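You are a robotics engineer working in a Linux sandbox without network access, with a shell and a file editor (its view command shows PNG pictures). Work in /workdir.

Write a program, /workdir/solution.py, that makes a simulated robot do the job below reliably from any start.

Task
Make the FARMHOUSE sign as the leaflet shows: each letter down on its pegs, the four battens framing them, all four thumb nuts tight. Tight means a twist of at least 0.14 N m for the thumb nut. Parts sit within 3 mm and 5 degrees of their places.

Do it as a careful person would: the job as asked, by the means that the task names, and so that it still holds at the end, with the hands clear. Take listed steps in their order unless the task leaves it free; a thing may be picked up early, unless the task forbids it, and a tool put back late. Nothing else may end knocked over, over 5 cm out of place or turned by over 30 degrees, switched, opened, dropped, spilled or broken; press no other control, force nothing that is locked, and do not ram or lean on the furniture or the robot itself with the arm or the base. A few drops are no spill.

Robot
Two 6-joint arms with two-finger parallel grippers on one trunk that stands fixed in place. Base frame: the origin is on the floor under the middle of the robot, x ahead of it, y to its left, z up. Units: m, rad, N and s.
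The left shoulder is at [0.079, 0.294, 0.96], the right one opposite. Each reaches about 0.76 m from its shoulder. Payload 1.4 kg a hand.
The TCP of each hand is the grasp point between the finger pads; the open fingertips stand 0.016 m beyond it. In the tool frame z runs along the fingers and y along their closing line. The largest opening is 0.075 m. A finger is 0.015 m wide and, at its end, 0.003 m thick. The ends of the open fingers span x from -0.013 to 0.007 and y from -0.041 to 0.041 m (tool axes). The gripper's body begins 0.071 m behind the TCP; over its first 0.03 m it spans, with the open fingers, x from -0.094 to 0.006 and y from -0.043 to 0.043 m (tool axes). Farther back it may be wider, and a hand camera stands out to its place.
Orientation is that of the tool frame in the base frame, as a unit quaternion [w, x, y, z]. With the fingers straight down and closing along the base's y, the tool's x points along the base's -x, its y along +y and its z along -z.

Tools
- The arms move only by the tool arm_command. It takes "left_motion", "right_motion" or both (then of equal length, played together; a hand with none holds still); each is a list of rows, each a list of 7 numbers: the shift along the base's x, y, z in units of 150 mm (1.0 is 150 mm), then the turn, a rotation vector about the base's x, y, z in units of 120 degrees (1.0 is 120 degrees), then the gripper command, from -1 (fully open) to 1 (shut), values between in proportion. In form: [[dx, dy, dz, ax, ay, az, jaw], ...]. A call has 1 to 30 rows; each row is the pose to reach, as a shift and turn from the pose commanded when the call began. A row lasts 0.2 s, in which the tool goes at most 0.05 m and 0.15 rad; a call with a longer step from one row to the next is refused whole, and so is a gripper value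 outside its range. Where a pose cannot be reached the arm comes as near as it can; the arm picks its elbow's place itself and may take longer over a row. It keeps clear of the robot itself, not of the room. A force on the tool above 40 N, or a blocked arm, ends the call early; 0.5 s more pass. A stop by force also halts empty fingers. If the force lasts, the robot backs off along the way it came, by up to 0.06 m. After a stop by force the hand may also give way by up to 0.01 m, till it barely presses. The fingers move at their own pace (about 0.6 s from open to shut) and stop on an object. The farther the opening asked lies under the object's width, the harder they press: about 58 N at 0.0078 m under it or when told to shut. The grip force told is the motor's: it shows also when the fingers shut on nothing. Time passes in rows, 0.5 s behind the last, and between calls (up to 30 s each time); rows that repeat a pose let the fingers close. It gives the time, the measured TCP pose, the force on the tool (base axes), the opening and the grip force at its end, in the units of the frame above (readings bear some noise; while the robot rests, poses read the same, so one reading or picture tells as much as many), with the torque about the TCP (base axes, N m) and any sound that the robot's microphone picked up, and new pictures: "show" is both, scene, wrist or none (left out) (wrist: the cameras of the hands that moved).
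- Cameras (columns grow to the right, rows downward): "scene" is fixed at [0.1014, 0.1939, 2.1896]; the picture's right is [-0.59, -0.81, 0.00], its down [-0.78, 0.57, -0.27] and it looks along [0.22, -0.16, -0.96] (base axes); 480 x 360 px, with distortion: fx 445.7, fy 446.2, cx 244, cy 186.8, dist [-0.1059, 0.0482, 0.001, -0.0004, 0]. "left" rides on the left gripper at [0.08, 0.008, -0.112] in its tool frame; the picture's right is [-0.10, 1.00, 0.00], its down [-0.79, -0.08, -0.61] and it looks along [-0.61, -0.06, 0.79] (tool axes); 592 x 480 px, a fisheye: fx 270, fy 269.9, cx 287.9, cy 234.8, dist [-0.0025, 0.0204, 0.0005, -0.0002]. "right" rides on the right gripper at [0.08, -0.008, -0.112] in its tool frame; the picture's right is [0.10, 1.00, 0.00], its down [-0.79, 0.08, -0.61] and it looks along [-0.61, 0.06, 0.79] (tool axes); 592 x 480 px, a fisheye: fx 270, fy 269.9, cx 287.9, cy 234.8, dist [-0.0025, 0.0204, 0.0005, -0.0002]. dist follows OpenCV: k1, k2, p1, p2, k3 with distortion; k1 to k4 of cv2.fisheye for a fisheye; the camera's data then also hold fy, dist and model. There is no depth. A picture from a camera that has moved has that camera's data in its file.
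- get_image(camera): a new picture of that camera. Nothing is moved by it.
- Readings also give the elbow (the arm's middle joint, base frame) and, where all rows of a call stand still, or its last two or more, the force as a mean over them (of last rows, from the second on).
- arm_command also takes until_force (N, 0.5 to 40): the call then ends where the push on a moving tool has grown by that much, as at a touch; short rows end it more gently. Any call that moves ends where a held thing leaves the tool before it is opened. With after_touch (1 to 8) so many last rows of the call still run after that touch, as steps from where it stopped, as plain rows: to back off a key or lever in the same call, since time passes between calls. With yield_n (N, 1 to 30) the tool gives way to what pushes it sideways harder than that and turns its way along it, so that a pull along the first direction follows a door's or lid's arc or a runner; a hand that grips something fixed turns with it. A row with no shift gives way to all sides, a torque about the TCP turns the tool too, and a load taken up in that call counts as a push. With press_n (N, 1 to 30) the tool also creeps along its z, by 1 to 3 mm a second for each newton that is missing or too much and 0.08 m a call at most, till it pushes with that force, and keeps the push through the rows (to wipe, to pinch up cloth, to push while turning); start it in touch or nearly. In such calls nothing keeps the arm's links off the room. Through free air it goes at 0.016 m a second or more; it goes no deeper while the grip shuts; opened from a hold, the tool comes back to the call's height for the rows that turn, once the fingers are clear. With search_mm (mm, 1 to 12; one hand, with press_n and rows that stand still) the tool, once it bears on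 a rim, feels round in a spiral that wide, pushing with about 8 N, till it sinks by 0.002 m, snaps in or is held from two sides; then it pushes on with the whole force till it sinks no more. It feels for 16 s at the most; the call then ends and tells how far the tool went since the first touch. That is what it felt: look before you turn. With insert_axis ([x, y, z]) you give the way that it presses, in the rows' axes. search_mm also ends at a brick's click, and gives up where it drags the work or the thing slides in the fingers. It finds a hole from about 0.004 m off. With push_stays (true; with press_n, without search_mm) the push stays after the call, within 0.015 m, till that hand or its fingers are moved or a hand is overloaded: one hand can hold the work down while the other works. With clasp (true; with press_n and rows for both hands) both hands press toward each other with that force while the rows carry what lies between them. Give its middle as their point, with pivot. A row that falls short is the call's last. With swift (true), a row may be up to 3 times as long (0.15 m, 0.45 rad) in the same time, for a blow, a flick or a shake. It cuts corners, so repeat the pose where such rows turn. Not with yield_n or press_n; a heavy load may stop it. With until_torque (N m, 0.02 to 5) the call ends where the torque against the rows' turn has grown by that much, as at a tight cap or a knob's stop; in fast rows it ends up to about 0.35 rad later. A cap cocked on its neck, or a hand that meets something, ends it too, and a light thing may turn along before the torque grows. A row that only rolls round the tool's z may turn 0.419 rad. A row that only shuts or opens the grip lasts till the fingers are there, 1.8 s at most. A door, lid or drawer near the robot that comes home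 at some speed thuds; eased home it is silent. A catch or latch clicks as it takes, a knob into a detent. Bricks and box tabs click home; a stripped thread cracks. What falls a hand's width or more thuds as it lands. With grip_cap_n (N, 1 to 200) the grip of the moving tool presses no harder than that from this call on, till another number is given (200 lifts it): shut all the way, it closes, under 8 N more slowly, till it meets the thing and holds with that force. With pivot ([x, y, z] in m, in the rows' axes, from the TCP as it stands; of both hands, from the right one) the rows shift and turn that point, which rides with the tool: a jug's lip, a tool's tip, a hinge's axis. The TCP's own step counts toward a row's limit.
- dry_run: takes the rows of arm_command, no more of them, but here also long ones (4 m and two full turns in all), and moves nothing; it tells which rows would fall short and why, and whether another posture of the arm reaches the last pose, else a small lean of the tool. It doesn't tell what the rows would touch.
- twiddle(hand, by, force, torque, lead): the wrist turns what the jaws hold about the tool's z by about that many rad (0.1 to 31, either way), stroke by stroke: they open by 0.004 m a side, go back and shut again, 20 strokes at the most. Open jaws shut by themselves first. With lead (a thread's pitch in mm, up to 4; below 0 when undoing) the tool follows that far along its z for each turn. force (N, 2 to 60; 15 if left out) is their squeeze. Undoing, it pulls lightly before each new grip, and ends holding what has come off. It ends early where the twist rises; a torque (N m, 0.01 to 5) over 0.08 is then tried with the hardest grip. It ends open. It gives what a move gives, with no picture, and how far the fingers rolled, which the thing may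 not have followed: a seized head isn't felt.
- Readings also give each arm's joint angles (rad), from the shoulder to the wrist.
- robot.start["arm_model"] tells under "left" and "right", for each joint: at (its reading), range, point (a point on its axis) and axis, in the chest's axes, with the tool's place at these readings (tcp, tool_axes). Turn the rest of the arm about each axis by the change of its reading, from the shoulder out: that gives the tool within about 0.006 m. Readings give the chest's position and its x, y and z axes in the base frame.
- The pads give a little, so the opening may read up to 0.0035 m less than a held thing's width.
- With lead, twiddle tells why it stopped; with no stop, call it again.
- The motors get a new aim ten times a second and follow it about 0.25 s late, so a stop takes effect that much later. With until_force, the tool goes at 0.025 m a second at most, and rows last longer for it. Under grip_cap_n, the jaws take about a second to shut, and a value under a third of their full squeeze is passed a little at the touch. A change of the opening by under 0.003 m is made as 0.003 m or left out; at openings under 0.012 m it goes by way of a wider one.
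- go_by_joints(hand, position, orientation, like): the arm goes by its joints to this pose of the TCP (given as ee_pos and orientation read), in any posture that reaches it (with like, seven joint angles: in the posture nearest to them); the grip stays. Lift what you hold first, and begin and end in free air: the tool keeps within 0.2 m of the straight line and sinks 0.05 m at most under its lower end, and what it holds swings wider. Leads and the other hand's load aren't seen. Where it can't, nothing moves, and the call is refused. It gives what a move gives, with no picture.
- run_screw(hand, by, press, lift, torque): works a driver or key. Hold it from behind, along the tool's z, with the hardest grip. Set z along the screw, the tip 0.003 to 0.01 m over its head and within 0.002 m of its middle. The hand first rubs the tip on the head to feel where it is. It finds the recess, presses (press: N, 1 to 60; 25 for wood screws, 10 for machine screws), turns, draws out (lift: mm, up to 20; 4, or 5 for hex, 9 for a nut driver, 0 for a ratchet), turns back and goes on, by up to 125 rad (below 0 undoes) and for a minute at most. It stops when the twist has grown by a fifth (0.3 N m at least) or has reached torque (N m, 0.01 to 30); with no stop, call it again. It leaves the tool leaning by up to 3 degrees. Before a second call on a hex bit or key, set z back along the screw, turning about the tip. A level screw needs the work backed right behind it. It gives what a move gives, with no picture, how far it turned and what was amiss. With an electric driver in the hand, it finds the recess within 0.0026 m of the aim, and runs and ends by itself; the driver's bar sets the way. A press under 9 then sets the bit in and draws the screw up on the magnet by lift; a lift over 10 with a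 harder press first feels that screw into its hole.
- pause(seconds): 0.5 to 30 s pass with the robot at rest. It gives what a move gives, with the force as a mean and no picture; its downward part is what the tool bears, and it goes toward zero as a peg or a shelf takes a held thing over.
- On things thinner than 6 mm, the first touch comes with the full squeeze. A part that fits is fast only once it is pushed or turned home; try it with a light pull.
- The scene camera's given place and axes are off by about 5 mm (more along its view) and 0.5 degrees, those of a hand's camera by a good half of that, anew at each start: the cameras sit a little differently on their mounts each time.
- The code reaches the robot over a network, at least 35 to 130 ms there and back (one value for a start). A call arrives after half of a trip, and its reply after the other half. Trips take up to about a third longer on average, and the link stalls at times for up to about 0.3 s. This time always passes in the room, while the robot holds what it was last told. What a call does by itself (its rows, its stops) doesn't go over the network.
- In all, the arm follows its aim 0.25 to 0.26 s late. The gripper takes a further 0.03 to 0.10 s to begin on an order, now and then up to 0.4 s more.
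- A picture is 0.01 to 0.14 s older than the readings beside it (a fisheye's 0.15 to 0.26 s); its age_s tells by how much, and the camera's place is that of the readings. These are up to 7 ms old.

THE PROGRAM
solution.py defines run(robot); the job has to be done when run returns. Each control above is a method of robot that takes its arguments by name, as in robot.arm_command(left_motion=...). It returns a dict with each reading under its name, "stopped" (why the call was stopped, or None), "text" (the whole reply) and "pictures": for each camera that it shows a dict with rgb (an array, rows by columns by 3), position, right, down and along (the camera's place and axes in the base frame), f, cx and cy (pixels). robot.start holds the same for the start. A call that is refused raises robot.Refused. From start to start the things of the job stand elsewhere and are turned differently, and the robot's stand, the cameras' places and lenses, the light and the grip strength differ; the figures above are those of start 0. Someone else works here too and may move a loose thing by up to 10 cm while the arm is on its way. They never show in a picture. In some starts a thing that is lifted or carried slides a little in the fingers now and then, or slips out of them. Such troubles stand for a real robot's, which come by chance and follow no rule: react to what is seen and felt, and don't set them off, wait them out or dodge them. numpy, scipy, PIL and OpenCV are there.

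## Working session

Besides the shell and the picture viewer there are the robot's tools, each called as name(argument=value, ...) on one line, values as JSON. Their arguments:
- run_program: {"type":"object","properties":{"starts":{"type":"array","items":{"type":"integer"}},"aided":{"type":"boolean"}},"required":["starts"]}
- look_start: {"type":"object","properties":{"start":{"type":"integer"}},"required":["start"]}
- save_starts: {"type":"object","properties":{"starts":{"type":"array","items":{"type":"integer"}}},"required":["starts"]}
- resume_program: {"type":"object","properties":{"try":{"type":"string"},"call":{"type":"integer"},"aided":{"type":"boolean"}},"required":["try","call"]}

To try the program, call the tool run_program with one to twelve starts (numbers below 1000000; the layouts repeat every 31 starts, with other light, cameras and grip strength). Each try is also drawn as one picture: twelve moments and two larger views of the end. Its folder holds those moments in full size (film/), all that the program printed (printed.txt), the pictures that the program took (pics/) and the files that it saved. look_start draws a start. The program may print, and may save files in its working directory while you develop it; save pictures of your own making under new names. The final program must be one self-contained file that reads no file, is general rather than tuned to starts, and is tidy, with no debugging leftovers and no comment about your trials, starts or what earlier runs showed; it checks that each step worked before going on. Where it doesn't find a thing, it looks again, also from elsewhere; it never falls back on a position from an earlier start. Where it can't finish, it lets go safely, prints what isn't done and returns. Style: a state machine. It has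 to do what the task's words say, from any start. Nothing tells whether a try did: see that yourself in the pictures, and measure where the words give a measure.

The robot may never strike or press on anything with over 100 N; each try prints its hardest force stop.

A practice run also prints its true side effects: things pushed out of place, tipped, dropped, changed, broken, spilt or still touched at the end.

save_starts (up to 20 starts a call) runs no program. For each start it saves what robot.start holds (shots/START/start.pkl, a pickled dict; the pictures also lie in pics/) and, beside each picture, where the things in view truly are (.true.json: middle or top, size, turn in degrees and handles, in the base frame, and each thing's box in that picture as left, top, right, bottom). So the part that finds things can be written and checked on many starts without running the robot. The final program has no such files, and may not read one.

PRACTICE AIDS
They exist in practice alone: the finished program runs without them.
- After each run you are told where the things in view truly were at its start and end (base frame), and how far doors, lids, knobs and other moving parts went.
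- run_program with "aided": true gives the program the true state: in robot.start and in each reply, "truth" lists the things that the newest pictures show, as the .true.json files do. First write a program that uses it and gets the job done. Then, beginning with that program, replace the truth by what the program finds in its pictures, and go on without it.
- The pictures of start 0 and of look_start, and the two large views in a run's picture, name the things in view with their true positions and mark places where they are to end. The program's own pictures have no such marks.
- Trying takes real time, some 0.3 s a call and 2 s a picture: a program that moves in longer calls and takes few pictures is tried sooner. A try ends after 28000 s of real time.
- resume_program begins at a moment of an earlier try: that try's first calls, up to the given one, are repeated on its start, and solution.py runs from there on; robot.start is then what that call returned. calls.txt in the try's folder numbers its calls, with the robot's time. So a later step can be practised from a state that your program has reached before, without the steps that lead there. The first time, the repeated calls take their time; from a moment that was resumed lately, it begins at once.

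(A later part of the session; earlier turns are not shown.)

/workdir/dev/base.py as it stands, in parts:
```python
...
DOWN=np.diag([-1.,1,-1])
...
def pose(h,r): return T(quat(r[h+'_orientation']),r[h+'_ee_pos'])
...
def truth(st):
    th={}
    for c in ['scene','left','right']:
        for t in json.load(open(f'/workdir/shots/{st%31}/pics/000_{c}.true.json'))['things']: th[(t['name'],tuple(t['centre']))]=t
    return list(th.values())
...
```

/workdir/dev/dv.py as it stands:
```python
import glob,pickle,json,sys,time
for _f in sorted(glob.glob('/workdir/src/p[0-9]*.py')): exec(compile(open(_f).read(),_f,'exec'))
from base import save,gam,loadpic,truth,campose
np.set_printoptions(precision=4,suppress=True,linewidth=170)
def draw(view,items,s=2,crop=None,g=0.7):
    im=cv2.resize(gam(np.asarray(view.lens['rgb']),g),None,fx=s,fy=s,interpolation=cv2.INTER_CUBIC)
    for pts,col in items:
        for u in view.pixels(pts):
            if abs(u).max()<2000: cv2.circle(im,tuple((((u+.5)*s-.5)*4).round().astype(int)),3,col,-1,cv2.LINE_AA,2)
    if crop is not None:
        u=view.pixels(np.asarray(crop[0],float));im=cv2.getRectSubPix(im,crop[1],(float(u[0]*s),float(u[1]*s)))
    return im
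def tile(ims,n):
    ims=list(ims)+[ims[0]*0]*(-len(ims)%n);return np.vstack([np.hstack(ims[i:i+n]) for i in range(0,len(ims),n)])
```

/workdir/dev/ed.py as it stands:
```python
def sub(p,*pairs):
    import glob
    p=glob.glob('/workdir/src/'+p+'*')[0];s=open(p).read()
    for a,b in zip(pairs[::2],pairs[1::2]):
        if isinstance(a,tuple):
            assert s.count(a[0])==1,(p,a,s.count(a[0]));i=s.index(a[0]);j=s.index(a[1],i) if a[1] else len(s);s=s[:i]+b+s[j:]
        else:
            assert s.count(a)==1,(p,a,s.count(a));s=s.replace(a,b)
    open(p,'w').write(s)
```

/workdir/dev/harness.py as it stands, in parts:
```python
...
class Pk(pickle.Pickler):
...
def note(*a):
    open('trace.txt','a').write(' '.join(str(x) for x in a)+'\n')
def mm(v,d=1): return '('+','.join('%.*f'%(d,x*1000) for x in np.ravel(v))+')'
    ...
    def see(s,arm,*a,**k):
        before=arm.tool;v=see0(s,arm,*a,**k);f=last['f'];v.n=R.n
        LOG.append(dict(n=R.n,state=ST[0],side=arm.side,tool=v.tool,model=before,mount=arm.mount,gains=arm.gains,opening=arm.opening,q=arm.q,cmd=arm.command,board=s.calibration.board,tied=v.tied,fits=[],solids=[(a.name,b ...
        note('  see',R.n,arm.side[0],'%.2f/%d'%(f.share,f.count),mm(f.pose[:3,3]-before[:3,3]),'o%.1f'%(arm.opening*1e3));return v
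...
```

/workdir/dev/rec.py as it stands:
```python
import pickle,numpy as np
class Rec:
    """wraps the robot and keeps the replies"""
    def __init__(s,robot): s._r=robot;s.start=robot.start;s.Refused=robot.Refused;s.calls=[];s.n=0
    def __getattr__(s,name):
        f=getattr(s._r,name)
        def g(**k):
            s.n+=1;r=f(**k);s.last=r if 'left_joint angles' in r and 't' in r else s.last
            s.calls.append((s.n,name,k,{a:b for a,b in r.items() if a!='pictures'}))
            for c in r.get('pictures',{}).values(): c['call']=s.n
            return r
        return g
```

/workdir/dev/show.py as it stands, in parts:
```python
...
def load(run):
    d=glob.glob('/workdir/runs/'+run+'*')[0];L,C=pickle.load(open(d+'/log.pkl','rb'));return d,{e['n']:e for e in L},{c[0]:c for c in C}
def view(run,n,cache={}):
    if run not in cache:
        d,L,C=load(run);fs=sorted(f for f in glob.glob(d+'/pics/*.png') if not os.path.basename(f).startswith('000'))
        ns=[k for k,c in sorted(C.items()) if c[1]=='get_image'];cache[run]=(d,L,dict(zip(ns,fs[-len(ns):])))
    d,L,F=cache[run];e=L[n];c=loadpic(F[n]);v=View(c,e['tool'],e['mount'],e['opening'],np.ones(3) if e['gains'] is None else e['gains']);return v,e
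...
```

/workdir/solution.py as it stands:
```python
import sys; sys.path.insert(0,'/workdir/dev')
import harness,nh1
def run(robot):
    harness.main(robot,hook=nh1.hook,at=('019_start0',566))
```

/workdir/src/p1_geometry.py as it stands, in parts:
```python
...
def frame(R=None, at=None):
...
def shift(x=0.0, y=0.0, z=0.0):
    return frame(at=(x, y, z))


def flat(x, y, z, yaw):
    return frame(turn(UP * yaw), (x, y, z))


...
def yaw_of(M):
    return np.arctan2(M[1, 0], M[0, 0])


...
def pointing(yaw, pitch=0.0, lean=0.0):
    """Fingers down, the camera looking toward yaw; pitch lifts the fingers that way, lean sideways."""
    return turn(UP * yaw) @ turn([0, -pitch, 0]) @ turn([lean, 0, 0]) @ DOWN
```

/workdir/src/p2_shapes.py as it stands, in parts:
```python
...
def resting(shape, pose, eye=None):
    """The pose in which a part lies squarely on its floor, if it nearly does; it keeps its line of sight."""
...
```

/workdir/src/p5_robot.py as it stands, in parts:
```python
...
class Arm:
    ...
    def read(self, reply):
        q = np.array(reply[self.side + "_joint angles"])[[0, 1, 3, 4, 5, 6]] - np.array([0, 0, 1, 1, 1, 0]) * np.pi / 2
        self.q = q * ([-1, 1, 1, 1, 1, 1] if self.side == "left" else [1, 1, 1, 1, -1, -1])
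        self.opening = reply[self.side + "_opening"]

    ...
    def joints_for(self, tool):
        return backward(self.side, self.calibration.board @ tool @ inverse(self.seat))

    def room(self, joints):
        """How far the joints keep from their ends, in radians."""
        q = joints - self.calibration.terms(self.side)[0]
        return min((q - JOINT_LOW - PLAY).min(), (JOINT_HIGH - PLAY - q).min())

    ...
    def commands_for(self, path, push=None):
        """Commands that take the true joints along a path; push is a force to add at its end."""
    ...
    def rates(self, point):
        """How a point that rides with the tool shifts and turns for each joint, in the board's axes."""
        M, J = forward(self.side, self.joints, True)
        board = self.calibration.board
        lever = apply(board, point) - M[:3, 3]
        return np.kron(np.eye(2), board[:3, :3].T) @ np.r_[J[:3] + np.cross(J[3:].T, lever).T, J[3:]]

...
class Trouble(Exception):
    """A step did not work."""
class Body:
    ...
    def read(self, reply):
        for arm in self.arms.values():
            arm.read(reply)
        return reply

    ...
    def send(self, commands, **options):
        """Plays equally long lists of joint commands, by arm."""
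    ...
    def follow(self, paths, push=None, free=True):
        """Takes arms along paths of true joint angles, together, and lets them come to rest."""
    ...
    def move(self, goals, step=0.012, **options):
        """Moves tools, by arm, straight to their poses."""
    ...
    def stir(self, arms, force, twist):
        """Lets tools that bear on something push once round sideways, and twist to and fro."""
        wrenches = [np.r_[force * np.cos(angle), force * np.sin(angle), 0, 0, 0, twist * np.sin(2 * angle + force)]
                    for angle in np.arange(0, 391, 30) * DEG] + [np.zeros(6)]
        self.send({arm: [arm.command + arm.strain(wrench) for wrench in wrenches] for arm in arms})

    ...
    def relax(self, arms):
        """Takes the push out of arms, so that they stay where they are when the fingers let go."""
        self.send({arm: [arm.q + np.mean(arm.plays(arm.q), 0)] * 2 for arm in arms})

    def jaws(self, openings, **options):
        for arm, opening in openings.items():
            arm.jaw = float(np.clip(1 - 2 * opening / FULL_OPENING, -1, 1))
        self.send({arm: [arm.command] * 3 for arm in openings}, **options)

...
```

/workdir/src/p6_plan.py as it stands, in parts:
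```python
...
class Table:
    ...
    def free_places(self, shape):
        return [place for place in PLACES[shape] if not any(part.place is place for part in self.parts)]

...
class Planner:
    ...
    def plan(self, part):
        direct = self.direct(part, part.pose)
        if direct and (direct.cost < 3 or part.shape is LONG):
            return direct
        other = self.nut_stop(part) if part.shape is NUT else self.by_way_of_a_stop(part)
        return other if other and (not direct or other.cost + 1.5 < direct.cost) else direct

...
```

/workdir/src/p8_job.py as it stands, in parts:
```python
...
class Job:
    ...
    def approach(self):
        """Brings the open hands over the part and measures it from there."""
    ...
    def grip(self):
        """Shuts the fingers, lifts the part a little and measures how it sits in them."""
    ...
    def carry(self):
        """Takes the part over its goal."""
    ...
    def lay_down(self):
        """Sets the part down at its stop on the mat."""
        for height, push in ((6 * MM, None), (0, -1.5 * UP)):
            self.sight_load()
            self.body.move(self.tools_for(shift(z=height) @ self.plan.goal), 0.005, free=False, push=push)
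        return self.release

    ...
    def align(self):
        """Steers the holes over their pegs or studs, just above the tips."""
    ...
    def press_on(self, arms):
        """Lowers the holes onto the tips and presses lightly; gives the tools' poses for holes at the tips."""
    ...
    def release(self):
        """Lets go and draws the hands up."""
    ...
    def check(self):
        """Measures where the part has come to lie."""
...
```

View /workdir/v/o.png

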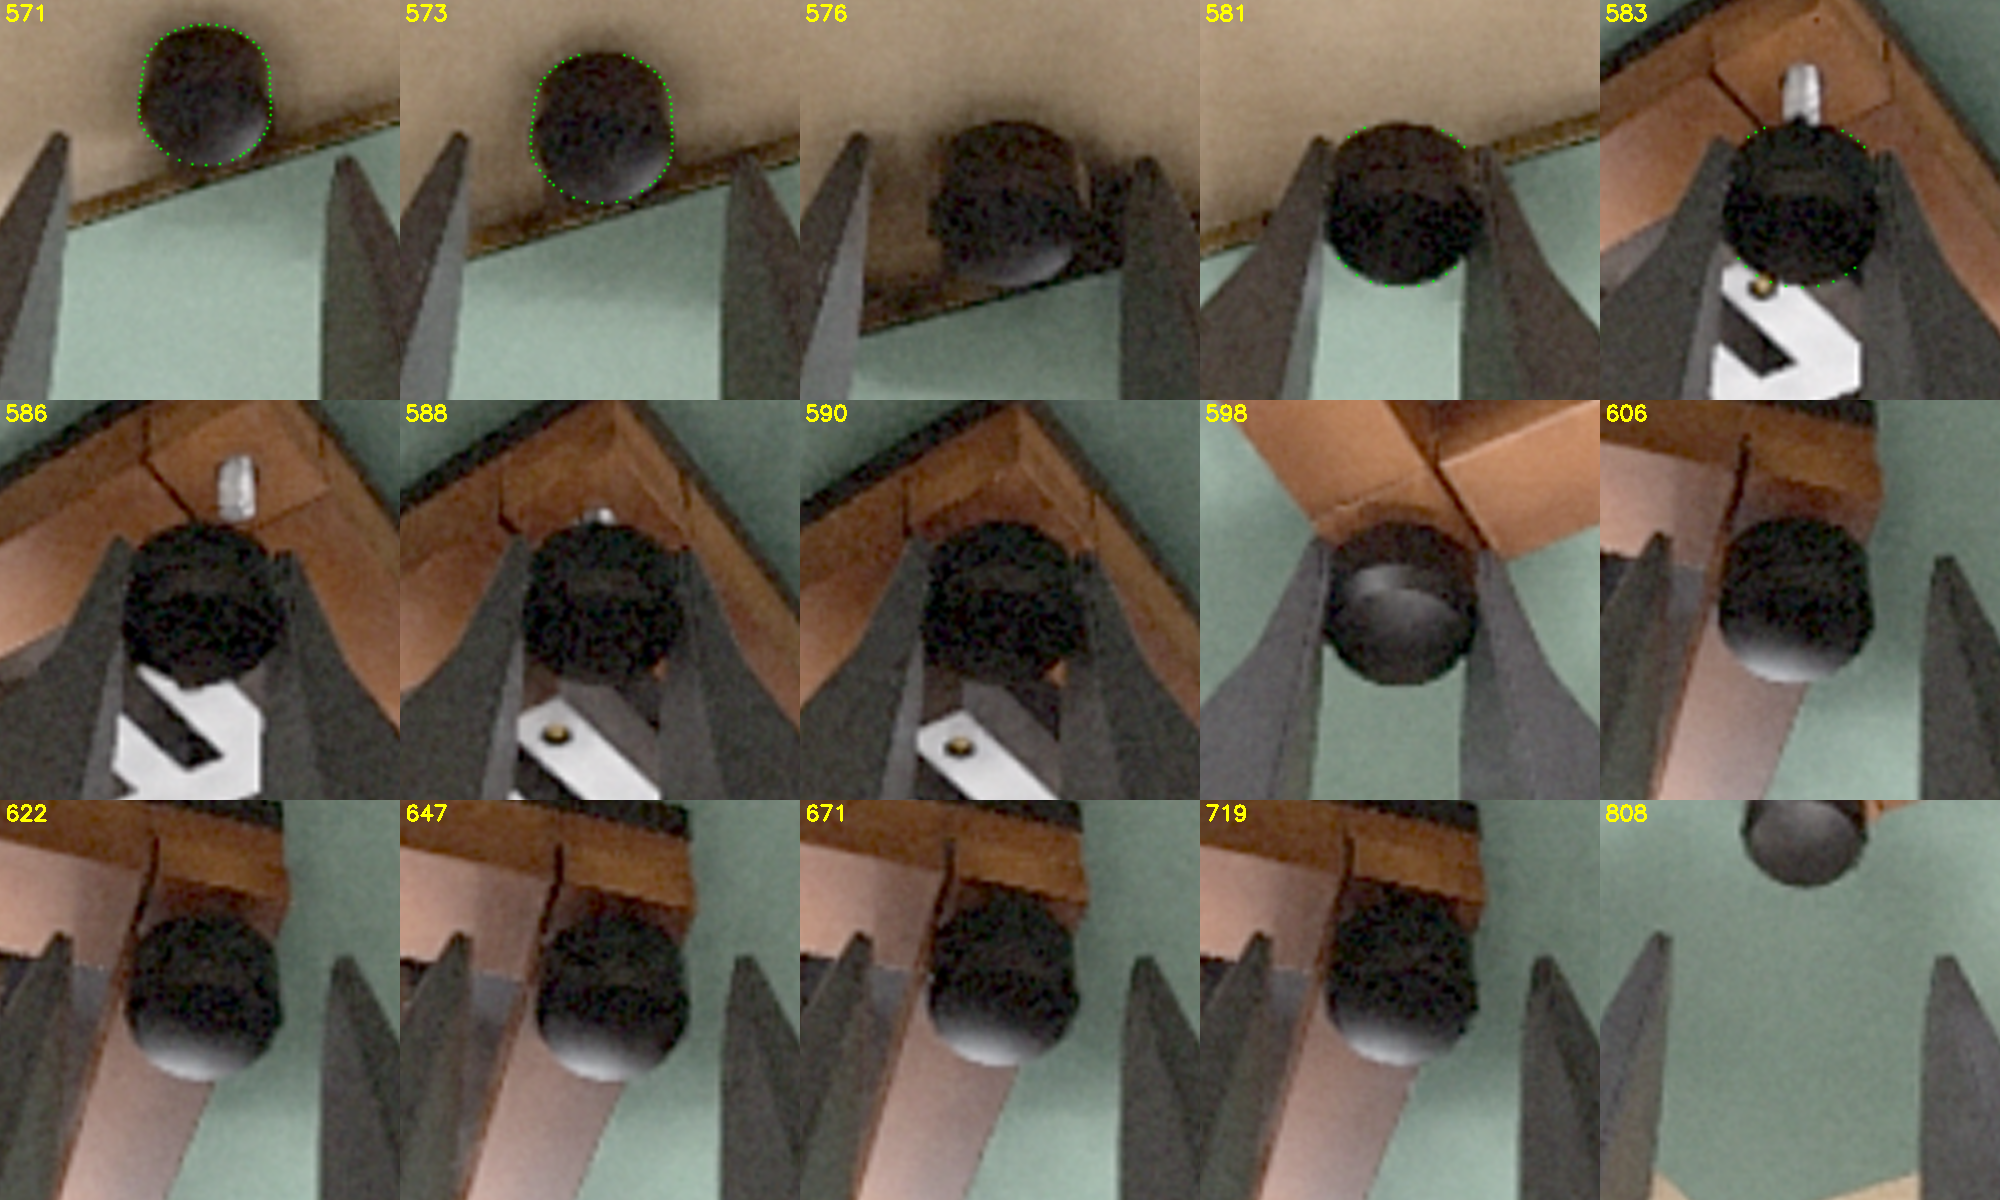

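```bash
cd /workdir/dev; cat > n3.py <<'EOF'
from show import *
for n in (606,614,622,631,639,647,655,663,671,679,687,695,703,719,743,799,806):
    v,e=view('023_start0',n)
    P=frame(at=(.29,-.057,.029))
    f=v.fit(NUT.edges,P,[.2*MM,.2*MM,6*MM,.001,.001,.001],(8,6,4,2,2))
    print(n,mm(f.pose[:3,3]),'%.2f/%d'%(f.share,f.count))
d,L,C=load('023_start0')
for n in(587,591,665,666,673,674,675): print(n,C[n][1],C[n][3]['text'][:700])
EOF
python3 n3.py
```

```text
606 (290.0,-57.1,29.7) 0.88/44
614 (290.1,-57.2,29.4) 0.84/42
622 (290.1,-57.3,28.7) 0.82/41
631 (290.1,-57.2,28.4) 0.82/41
639 (290.1,-57.3,27.8) 0.84/42
647 (290.1,-57.4,27.4) 0.80/40
655 (290.1,-57.3,26.8) 0.74/37
663 (290.1,-57.4,26.4) 0.74/37
671 (290.0,-57.2,26.0) 0.80/40
679 (290.1,-57.2,25.1) 0.74/37
687 (290.1,-57.2,25.4) 0.74/37
695 (290.1,-57.3,25.2) 0.72/36
703 (290.1,-57.2,25.7) 0.80/40
719 (290.1,-57.2,25.3) 0.78/39
743 (290.1,-57.2,25.0) 0.78/39
799 (290.1,-57.2,25.1) 0.82/41
806 (289.8,-57.3,25.0) 0.96/48
587 arm_command t: 768.9
left_ee_pos: [0.3221, 0.4145, 0.9455]
left_orientation: [-0.012, 0.014, 1.0, -0.013]
left_force: [2.1, 0.4, -2.2]
left_mean force: [1.13, 0.52, -2.19]
left_moment: [-0.03, -0.16, -0.08]
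left_opening: 0.0274
left_grasp_force: 0.1
left_joint angles: [-0.363, 0.244, 0.0, 1.691, 1.239, 1.557, -0.391]
left_elbow: [0.1389, 0.3301, 1.2159]
right_ee_pos: [0.3585, -0.3731, 0.7892]
right_orientation: [0.053, -0.405, 0.912, 0.03]
right_force: [-0.8, -1.0, 4.0]
right_mean force: [-1.01, -0.75, 4.15]
right_moment: [0.13, 0.07, -0.03]
right_opening: 0.0202
right_grasp_force: 57.9
right_joint angles: [-0.18, 0.422, 0.0, 2.115, 0.548, 1.461, -1.011]
right_elbow: [0.1862, -0.323, 1.2011]
right joint
591 arm_command t: 776.1
left_ee_pos: [0.3222, 0.415, 0.9461]
left_orientation: [-0.012, 0.014, 1.0, -0.012]
left_force: [1.6, 1.2, -1.7]
left_mean force: [1.37, 0.55, -2.2]
left_moment: [-0.06, -0.14, -0.04]
left_opening: 0.0274
left_grasp_force: 0.0
left_joint angles: [-0.363, 0.244, 0.0, 1.689, 1.239, 1.557, -0.391]
left_elbow: [0.138, 0.33, 1.2161]
right_ee_pos: [0.3599, -0.3746, 0.7862]
right_orientation: [0.068, -0.034, 0.997, -0.013]
right_force: [-7.9, 1.4, 5.4]
right_mean force: [-6.9, 1.52, 5.38]
right_moment: [0.2, -0.11, 0.09]
right_opening: 0.0202
right_grasp_force: 58.1
right_joint angles: [-0.209, 0.435, 0.0, 2.114, 0.457, 1.564, -0.278]
right_elbow: [0.188, -0.327, 1.1999]
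right joints allow
665 arm_command t: 963.5
left_ee_pos: [0.3214, 0.4164, 0.9526]
left_orientation: [-0.007, 0.009, 1.0, -0.006]
left_force: [0.4, 0.2, -0.1]
left_moment: [-0.02, -0.05, 0.02]
left_opening: 0.0274
left_grasp_force: 0.0
left_joint angles: [-0.365, 0.227, 0.0, 1.684, 1.248, 1.566, -0.382]
left_elbow: [0.1342, 0.3279, 1.2168]
right_ee_pos: [0.3589, -0.375, 0.7862]
right_orientation: [0.067, 0.317, 0.945, -0.043]
right_force: [-5.2, 1.8, 0.3]
right_moment: [0.17, -0.18, 0.15]
right_opening: 0.0211
right_grasp_force: 15.4
right_joint angles: [-0.25, 0.431, 0.0, 2.115, 0.466, 1.667, 0.391]
right_elbow: [0.186, -0.3322, 1.2]
right joints allow a turn about the tool's z of: [1.571, -2.618]
chest position: [-0.0, -0.0,
666 arm_command t: 967.2
left_ee_pos: [0.3213, 0.4164, 0.9527]
left_orientation: [-0.007, 0.009, 1.0, -0.006]
left_force: [0.5, 0.6, 0.1]
left_mean force: [0.65, 0.44, -0.37]
left_moment: [0.0, -0.04, -0.05]
left_opening: 0.0274
left_grasp_force: 0.0
left_joint angles: [-0.365, 0.227, 0.0, 1.684, 1.248, 1.566, -0.382]
left_elbow: [0.1342, 0.3279, 1.2168]
right_ee_pos: [0.3594, -0.377, 0.7861]
right_orientation: [0.038, 0.889, 0.446, -0.093]
right_force: [4.6, -2.2, 0.4]
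right_mean force: [4.88, -0.31, 0.1]
right_moment: [-0.19, -0.11, 0.15]
right_opening: 0.0211
right_grasp_force: 15.4
right_joint angles: [-0.284, 0.419, 0.0, 2.131, 0.679, 1.754, 1.936]
right_elbow: [0.182, -0.336, 1.2011]
right joints allo
673 arm_command t: 985.8
left_ee_pos: [0.3212, 0.4164, 0.9529]
left_orientation: [-0.007, 0.009, 1.0, -0.005]
left_force: [-0.5, 0.4, 0.0]
left_moment: [0.0, -0.08, -0.04]
left_opening: 0.0274
left_grasp_force: 0.2
left_joint angles: [-0.365, 0.227, 0.0, 1.684, 1.248, 1.566, -0.382]
left_elbow: [0.1342, 0.3279, 1.2168]
right_ee_pos: [0.3582, -0.3748, 0.786]
right_orientation: [0.067, 0.318, 0.945, -0.04]
right_force: [-5.5, 2.0, -0.2]
right_moment: [0.15, -0.15, 0.08]
right_opening: 0.0209
right_grasp_force: 10.5
right_joint angles: [-0.251, 0.431, 0.0, 2.117, 0.466, 1.66, 0.391]
right_elbow: [0.1859, -0.3319, 1.2]
right joints allow a turn about the tool's z of: [1.571, -2.618]
chest position: [-0.0, -0.0,
674 arm_command t: 989.4
left_ee_pos: [0.3211, 0.4164, 0.9529]
left_orientation: [-0.007, 0.009, 1.0, -0.005]
left_force: [0.5, 0.4, -1.1]
left_mean force: [0.9, 0.25, -0.28]
left_moment: [-0.01, -0.03, -0.04]
left_opening: 0.0274
left_grasp_force: 0.0
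left_joint angles: [-0.365, 0.227, 0.0, 1.684, 1.248, 1.566, -0.382]
left_elbow: [0.1342, 0.3279, 1.2168]
right_ee_pos: [0.3595, -0.3762, 0.7861]
right_orientation: [0.037, 0.886, 0.452, -0.095]
right_force: [5.5, -0.8, 0.0]
right_mean force: [5.15, -0.71, 0.16]
right_moment: [-0.15, -0.1, 0.24]
right_opening: 0.0209
right_grasp_force: 10.3
right_joint angles: [-0.281, 0.422, 0.0, 2.124, 0.684, 1.754, 1.925]
right_elbow: [0.1828, -0.3361, 1.2011]
right joints
675 arm_command t: 990.5
left_ee_pos: [0.3211, 0.4164, 0.9529]
left_orientation: [-0.007, 0.009, 1.0, -0.005]
left_force: [0.1, 0.8, -0.4]
left_moment: [-0.03, -0.08, -0.03]
left_opening: 0.0274
left_grasp_force: 0.0
left_joint angles: [-0.365, 0.227, 0.0, 1.684, 1.248, 1.566, -0.382]
left_elbow: [0.1342, 0.3279, 1.2168]
right_ee_pos: [0.3606, -0.3757, 0.7857]
right_orientation: [0.039, 0.886, 0.452, -0.095]
right_force: [0.8, -0.3, 0.4]
right_moment: [-0.03, -0.04, 0.03]
right_opening: 0.0209
right_grasp_force: 10.7
right_joint angles: [-0.278, 0.424, 0.0, 2.124, 0.681, 1.758, 1.927]
right_elbow: [0.184, -0.335, 1.2011]
right joints allow a turn about the tool's z of: [0.0, -4.189]
chest position: [-0.0, -
```

```bash
cd /workdir/dev; cat > n4.py <<'EOF'
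from show import *
d,L,C=load('023_start0')
keys=set()
for n,c in C.items(): keys|=set(c[3])
print(keys)
import re
for n,c in sorted(C.items()):
    ex=[l for l in c[3]['text'].split('\n') if not re.match(r'(t:|left|right|chest|picture)',l)]
    if ex and c[1]!='get_image': print(n,ex)
for n,c in sorted(C.items()):
    r=c[3]
    if c[1]=='arm_command' and len(c[2]['right_motion'])>8 and r['right_opening']<.025: print(n,len(c[2]['right_motion']),r['right_joint angles'][-1],r['right_moment'][2],r['right_grasp_force'],r['right_opening'],end=' | ' if len(c[2]['right_motion'])==22 else '\n')
EOF
python3 n4.py | cut -c1-250; cat ../runs/023_start0/printed.txt; grep -ri "thumb" ../shots/0/pics/*.true.json | head -0; python3 -c "
import json
for t in json.load(open('/workdir/shots/0/pics/000_scene.true.json')):
    if 'nut' in t['name']: print(t)"
```

```text
{'stopped', 'left_ee_pos', 'right_ee_pos', 'chest axes', 'left_opening', 'right_orientation', "left joints allow a turn about the tool's z of", 'text', 't', 'left_elbow', 'chest position', 'right_joint angles', 'right_force', 'right_mean force', "rig
resumed 566 finishTraceback (most recent call last):
  File "/workdir/dev/n4.py", line 12, in <module>
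    if c[1]=='arm_command' and len(c[2]['right_motion'])>8 and r['right_opening']<.025: print(n,len(c[2]['right_motion']),r['right_joint angles'][-1],r['right_moment'][2],r['right_grasp_force'],r['right_opening'],end=' | ' if len(c[2]['right_motion'])==22 else '\n')
                                   ~~~~^^^^^^^^^^^^^^^^
KeyError: 'right_motion'
Traceback (most recent call last):
  File "<string>", line 4, in <module>
    if 'nut' in t['name']: print(t)
                ~^^^^^^^^
TypeError: string indices must be integers, not 'str'
```

View /workdir/runs/023_start0/film.png

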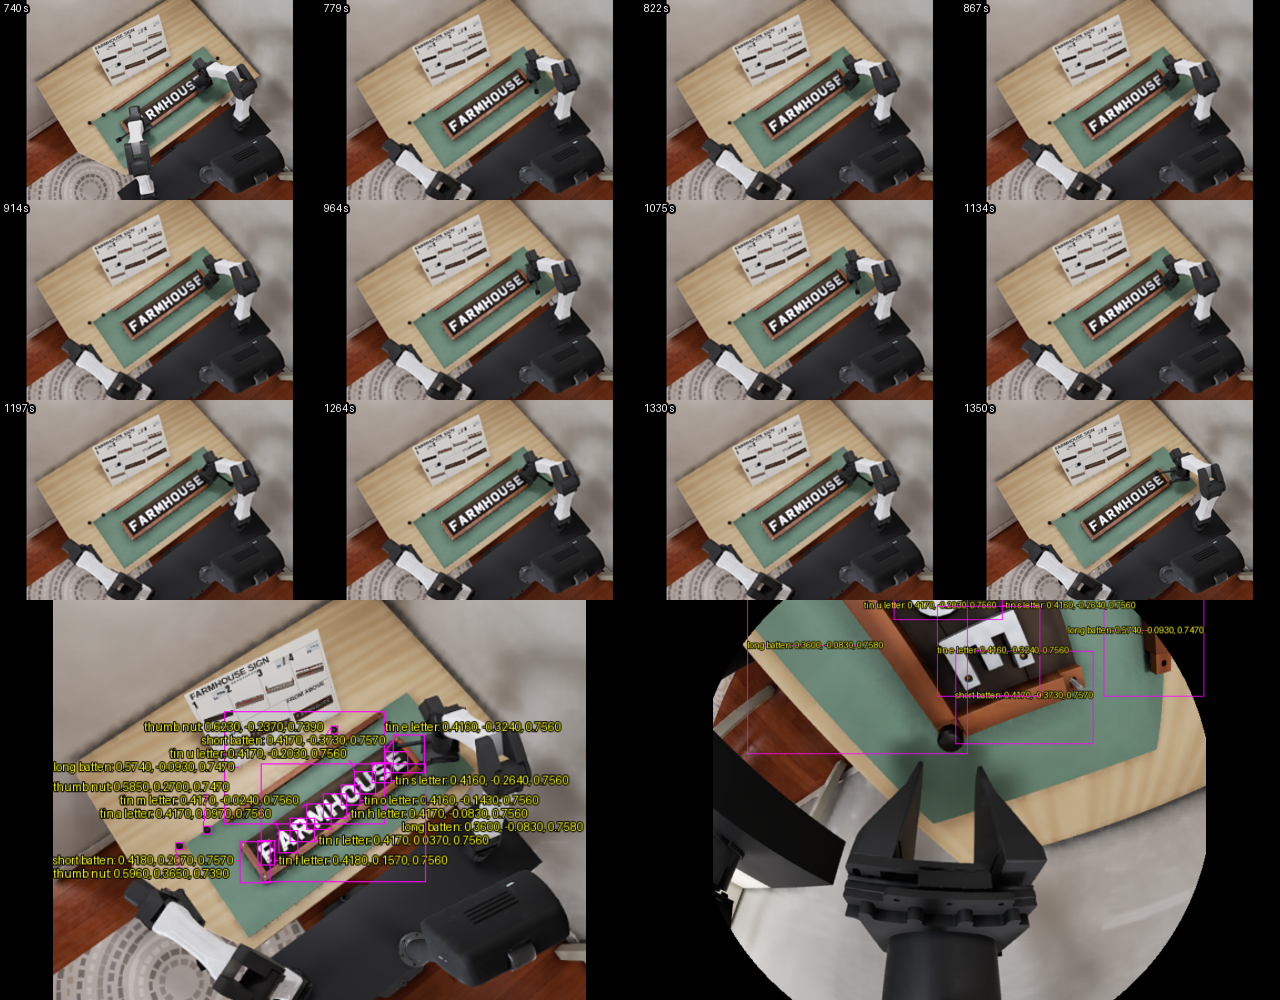

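```bash
cd /workdir/dev; cat > n4.py <<'EOF'
from show import *
d,L,C=load('023_start0')
keys=set()
for n,c in C.items(): keys|=set(c[3])
print([k for k in keys if not k.startswith('left')])
for n,c in sorted(C.items()):
    r=c[3];k=len(c[2].get('right_motion',[]))
    if c[1]=='arm_command' and k>8 and r['right_opening']<.025: print(n,k,r['right_joint angles'][-1],r['right_moment'][2],r['right_grasp_force'],r['right_opening'],end=' | ' if k==22 else '\n')
print(truth(0)[-1])
EOF
python3 n4.py | cut -c1-450
```

```text
['stopped', 'right_orientation', 'right_grasp_force', 'right_force', "right joints allow a turn about the tool's z of", 'truth', 't', 'right_elbow', 'right_moment', 'right_joint angles', 'taken', 'right_opening', 'right_mean force', 'right_ee_pos', 'chest position', 'text', 'chest axes']
582 13 -1.011 0.09 57.4 0.0202
589 15 -1.012 0.03 58.0 0.0202
591 13 -0.278 0.09 58.1 0.0202
593 12 0.436 0.11 58.0 0.0202
595 12 1.166 0.1 57.5 0.0202
597 12 1.929 0.12 58.0 0.0202
608 22 0.393 0.13 11.8 0.0213 | 609 15 1.937 0.14 11.8 0.0213
616 22 0.396 0.11 8.9 0.0211 | 617 15 1.934 0.13 9.2 0.0211
624 22 0.391 0.13 13.2 0.0213 | 625 15 1.932 0.09 13.2 0.0213
633 22 0.393 0.12 9.9 0.0211 | 634 15 1.941 0.1 9.7 0.0211
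641 22 0.391 0.1 12.7 0.0213 | 642 15 1.937 0.12 12.7 0.0213
649 22 0.391 0.16 10.3 0.0209 | 650 15 1.934 0.12 10.4 0.0211
657 22 0.389 0.13 12.5 0.0213 | 658 15 1.939 0.12 11.9 0.0211
665 22 0.391 0.15 15.4 0.0211 | 666 15 1.936 0.15 15.4 0.0211
673 22 0.391 0.08 10.5 0.0209 | 674 15 1.925 0.24 10.3 0.0209
681 22 0.386 0.2 11.7 0.0211 | 682 15 1.932 0.16 10.3 0.0209
689 22 0.391 0.15 11.5 0.0211 | 690 15 1.939 0.14 10.8 0.0209
697 22 0.393 0.19 12.3 0.0211 | 698 15 1.941 0.16 11.8 0.0209
705 22 0.394 0.09 11.7 0.0211 | 706 15 1.941 0.11 11.1 0.0209
713 22 0.401 0.12 12.2 0.0211 | 714 15 1.937 0.1 12.3 0.0211
721 22 0.389 0.11 12.1 0.0211 | 722 15 1.936 0.14 11.9 0.0211
729 22 0.389 0.13 12.6 0.0213 | 730 15 1.937 0.13 11.8 0.0211
737 22 0.393 0.13 12.7 0.0213 | 738 15 1.937 0.1 11.6 0.0211
745 22 0.387 0.14 16.0 0.0211 | 746 15 1.936 0.14 15.6 0.0211
753 22 0.389 0.1 13.1 0.0213 | 754 15 1.936 0.13 12.5 0.0213
761 22 0.389 0.14 12.3 0.0213 | 762 15 1.937 0.11 12.4 0.0213
769 22 0.389 0.13 12.4 0.0214 | 770 15 1.939 0.12 12.0 0.0213
777 22 0.387 0.15 12.2 0.0214 | 778 15 1.939 0.1 11.5 0.0213
785 22 0.387 0.14 12.4 0.0214 | 786 15 1.937 0.19 12.0 0.0213
793 22 0.403 0.14 11.6 0.0213 | 794 15 1.936 0.17 11.9 0.0213
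801 22 0.386 0.18 17.4 0.0213 | 802 15 1.932 0.19 17.3 0.0211
{'name': 'thumb nut', 'centre': [0.596, 0.365, 0.739], 'size': [0.022, 0.022, 0.018], 'yaw': -70.0, 'tilt': 0, 'foot_top_z': [0.73, 0.748], 'box': [432, 282, 441, 290]}
```

```bash
cd /workdir; cat > dev/x8.py <<'EOF'
from ed import sub
sub('p5',
'''    def allows(self''','''    def stroke(self, arm, path, opening, squeeze):
        """Opens the fingers, swings along a path of true joint angles, grips and swings back."""
        commands = arm.commands_for(np.array(path + path[-2::-1]))
        out, back = commands[:len(path)], commands[len(path):]
        rows = (self.rows(arm, [arm.command] + out + out[-1:], 1 - 2 * opening / FULL_OPENING)
                + self.rows(arm, out[-1:] + back + back[-1:], 1.0))
        arm.jaw = 1.0
        self.play({arm: rows}, {arm: back[-1]}, swift=True, grip_cap_n=squeeze)

    def allows(self''',
('            motions = {arm.side + "_motion"','    def follow('),
'''            self.play({arm: self.rows(arm, own, arm.jaw) for arm, own in batch.items()},
                      {arm: own[-1] for arm, own in batch.items()}, **options)

    def play(self, rows, ends, **options):
        """Plays rows, by arm, that end at the given joint commands."""
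        reply = self.read(self.robot.arm_command(**{arm.side + "_motion": own for arm, own in rows.items()}, **options))
        short = bool(reply["stopped"]) or "short" in reply["text"]
        for arm, end in ends.items():
            arm.command = arm.q.copy() if short else end
            arm.in_step &= not short
        if short:
            raise Trouble("the move ended early: " + (reply["stopped"] or "out of reach"))

''')
sub('p6','''            return [(place @ flat(0, 0, 0, (90 + np.sign(place[0, 3]) * inward) * DEG), place)
                    for place in self.table.free_places(shape) for inward in (50, 25)]
        turns = (0, np.pi) if shape.symmetric else (0,)
''','''            turns = (125 * DEG,)
        else:
            turns = (0, np.pi) if shape.symmetric else (0,)
''')
EOF
cd dev; python3 x8.py; cat > nh2.py <<'EOF'
from dv import *
from harness import note,mm,ST
def hook(job,R):
    cell,body,tb=job.cell,job.body,job.table
    nuts=[p for p in tb.parts if p.shape is NUT]
    for p in nuts: p.pose=resting(NUT,p.pose)
    T0=time.time()
    def tr(arm,tag=''):
        v=cell.see(arm,learn=False);f=v.fit(NUT.edges,shift(z=.002)@job.plan.place,[.2*MM,.2*MM,6*MM,.001,.001,.001],(8,6,4,2,2))
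        note('NUT',tag,mm(f.pose[:3,3]),'%.2f'%f.share)
    def st(arm,tag):
        r=R.last;note('S',tag,'t%.1f rt%.0f'%(r['t'],time.time()-T0),'tool',mm(arm.tool[:3,3]),'yaw%.1f'%(yaw_of(arm.tool@frame(DOWN))/DEG),'lag',np.round((arm.command-arm.q)*1e3).astype(int),'M',r[arm.side+'_moment'][2],'o%.1f'%(arm.opening*1e3),r[arm.side+'_grasp_force'],[k for k in r if 'ound' in k or 'hear' in k],[l for l in r['text'].split('\n') if not l.startswith(('t:','left','right','chest'))])
    def screw(limit,caps):
        (arm,)=job.plan.holds
        job.approach();job.grip();job.carry();job.align()
        over=job.press_on([arm]);st(arm,'pressed');note('over',mm(over[arm][:3,3]))
        body.stir([arm],1.5,0);st(arm,'stirred')
        place=job.plan.place;grasp=job.grasps[arm];yaw0=yaw_of(job.plan.goal)
        def tool(yaw,z,g): M=place@flat(0,0,0,yaw)@g;return shift(z=z-M[2,3])@M
        ys=np.arange(-60,241,5)*DEG;ok=[y for y in ys if arm.room(arm.joints_for(tool(y,.04,grasp)))>.08];lo,hi=ok[0],ok[-1];note('range',lo/DEG,hi/DEG)
        def path(a,b,z,g,step): return [arm.joints_for(tool(y,z,g)) for y in np.linspace(a,b,int(abs(b-a)/step)+2)[1:]]
        body.follow({arm:path(yaw0,lo,arm.tool[2,3]-3*MM,grasp,.125)},free=False);st(arm,'fwd')
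        body.move({arm:shift(z=6*MM)@arm.tool},.003,free=False);st(arm,'pull')
        g=frame(pointing(0,SCREWING_PITCH))@frame(at=-PAD);zt=LONG.height+4*MM+16*MM
        body.move({arm:tool(lo,zt+2*MM,g)},.003,free=False);st(arm,'back')
        for k in range(11):
            body.stroke(arm,[arm.joints_for(tool(lo,zt,g))]+path(lo,hi,zt,g,.38),.037,caps[k]);st(arm,'stroke%d'%k)
            if k in(3,7,10): tr(arm)
        body.jaws({arm:.037});body.follow({arm:path(lo,lo+1.5,zt,g,.125)},free=False);tr(arm)
        body.jaws({arm:0},grip_cap_n=200);st(arm,'hard')
        q0=arm.q[5];out=[]
        for k in range(40):
            t=-(arm.command[5]-arm.q[5])*10-.17;step=.02 if t>.05 else .03
            d=np.linalg.solve(arm.rates(place[:3,3]),[0,0,0,0,0,-step]);body.send({arm:[arm.command+d]*2})
            st(arm,'q%.3f'%(arm.q[5]-q0))
            if t>limit: break
        body.relax([arm]);body.jaws({arm:.037});tr(arm,'open')
        job.plan.part.pose=job.plan.part.place=place;cell.load,cell.held=None,{}
        body.move({arm:shift(z=.04)@arm.tool});tr(arm,'end')
    job.plan=job.planner.plan(nuts[0]);screw(.9,[15]*9+[25]*2)
    part=nuts[2];job.plan=job.planner.plan(part)
    job.approach();job.grip();job.carry();job.lay_down();job.release();job.check()
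    part.pose=resting(NUT,part.pose);tb.free_places=lambda s:[PLACES[NUT][0]];job.plan=job.planner.plan(part)
    screw(.35,[15]*11)
EOF
cd ..; sed -i 's/nh1/nh2/g' solution.py
```

```text
(no output)
```

resume_program(try="019_start0", call=566)

```text
start 0: the program crashed; ended at 949 s after 105 calls; force stops 0; side effects: none; picture: runs/024_start0/film.png
truly, at the start (base frame, m): short batten middle [0.357, 0.276, 0.747], turned -176.0 degrees; tin f letter middle [0.359, 0.346, 0.747], turned -106.0 degrees; tin a letter middle [0.292, 0.166, 0.746], turned -94.0 degrees; long batten middle [0.574, -0.093, 0.747], turned -90.0 degrees; tin r letter middle [0.481, 0.33, 0.746], turned 19.0 degrees; tin h letter middle [0.258, -0.02, 0.746], turned -164.0 degrees; short batten middle [0.572, -0.472, 0.747], turned -47.0 degrees; tin o letter middle [0.302, -0.501, 0.746], turned -9.0 degrees; tin u letter middle [0.292, -0.415, 0.746], turned -93.0 degrees; long batten middle [0.524, -0.073, 0.747], turned -90.0 degrees; tin s letter middle [0.27, -0.183, 0.746], turned -122.0 degrees; tin e letter middle [0.274, -0.272, 0.746], turned 67.0 degrees; tin m letter middle [0.299, 0.089, 0.746], turned -152.0 degrees; thumb nut middle [0.585, 0.27, 0.747], turned 115.0 degrees; thumb nut middle [0.623, -0.237, 0.739], turned 11.0 degrees; thumb nut middle [0.596, 0.365, 0.739], turned -70.0 degrees
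truly, at the end (base frame, m): short batten middle [0.419, 0.208, 0.757], turned -180.0 degrees; tin f letter middle [0.418, 0.159, 0.756], turned -90.0 degrees; tin a letter middle [0.418, 0.098, 0.756], turned -91.0 degrees; long batten middle [0.574, -0.093, 0.747], turned -90.0 degrees; tin r letter middle [0.418, 0.039, 0.756], turned -90.0 degrees; tin h letter middle [0.418, -0.082, 0.756], turned 90.0 degrees; short batten middle [0.419, -0.371, 0.757], turned 0.0 degrees; tin o letter middle [0.418, -0.142, 0.756], turned 90.0 degrees; tin u letter middle [0.418, -0.202, 0.756], turned -90.0 degrees; long batten middle [0.361, -0.082, 0.759], turned -90.0 degrees; tin s letter middle [0.418, -0.262, 0.756], turned 90.0 degrees; tin e letter middle [0.418, -0.322, 0.756], turned -90.0 degrees; tin m letter middle [0.418, -0.022, 0.756], turned -90.0 degrees; thumb nut middle [0.585, 0.27, 0.747], turned 115.0 degrees; thumb nut middle [0.623, -0.237, 0.739], turned 11.0 degrees; thumb nut middle [0.368, 0.295, 0.747], turned -42.0 degrees
resumed 566 finish
Traceback (most recent call last):
  File "/workdir/dev/harness.py", line 74, in main
    if hook: hook(job,R)
             ~~~~^^^^^^^
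  File "/workdir/dev/nh2.py", line 44, in hook
    screw(.35,[15]*11)
    ~~~~~^^^^^^^^^^^^^
  File "/workdir/dev/nh2.py", line 15, in screw
    job.approach();job.grip();job.carry();job.align()
    ~~~~~~~~~~~~^^
  File "/workdir/dev/harness.py", line 61, in g
    ST[0]=name;r=R.last;CK[R.n]=(r['t'],list(r['left_joint angles'])+list(r['right_joint angles']),name,dumps(s))
                                                                                                        ~~~~~^^^
  File "/workdir/dev/harness.py", line 15, in dumps
    def dumps(o): f=io.BytesIO();Pk(f).dump(o);return f.getvalue()
                                 ~~~~~~~~~~^^^
AttributeError: Can't get local object 'hook.<locals>.<lambda>'

During handling of the above exception, another exception occurred:

Traceback (most recent call last):
  File "solution.py", line 4, in run
    harness.main(robot,hook=nh2.hook,at=('019_start0',566))
    ~~~~~~~~~~~~^^^^^^^^^^^^^^^^^^^^^^^^^^^^^^^^^^^^^^^^^^^
  File "/workdir/dev/harness.py", line 77, in main
    r=R.last;CK[R.n]=(r['t'],list(r['left_joint angles'])+list(r['right_joint angles']),'choose',dumps(job));flush()
                                                                                                 ~~~~~^^^^^
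  File "/workdir/dev/harness.py", line 15, in dumps
    def dumps(o): f=io.BytesIO();Pk(f).dump(o);return f.getvalue()
                                 ~~~~~~~~~~^^^
AttributeError: Can't get local object 'hook.<locals>.<lambda>'
```

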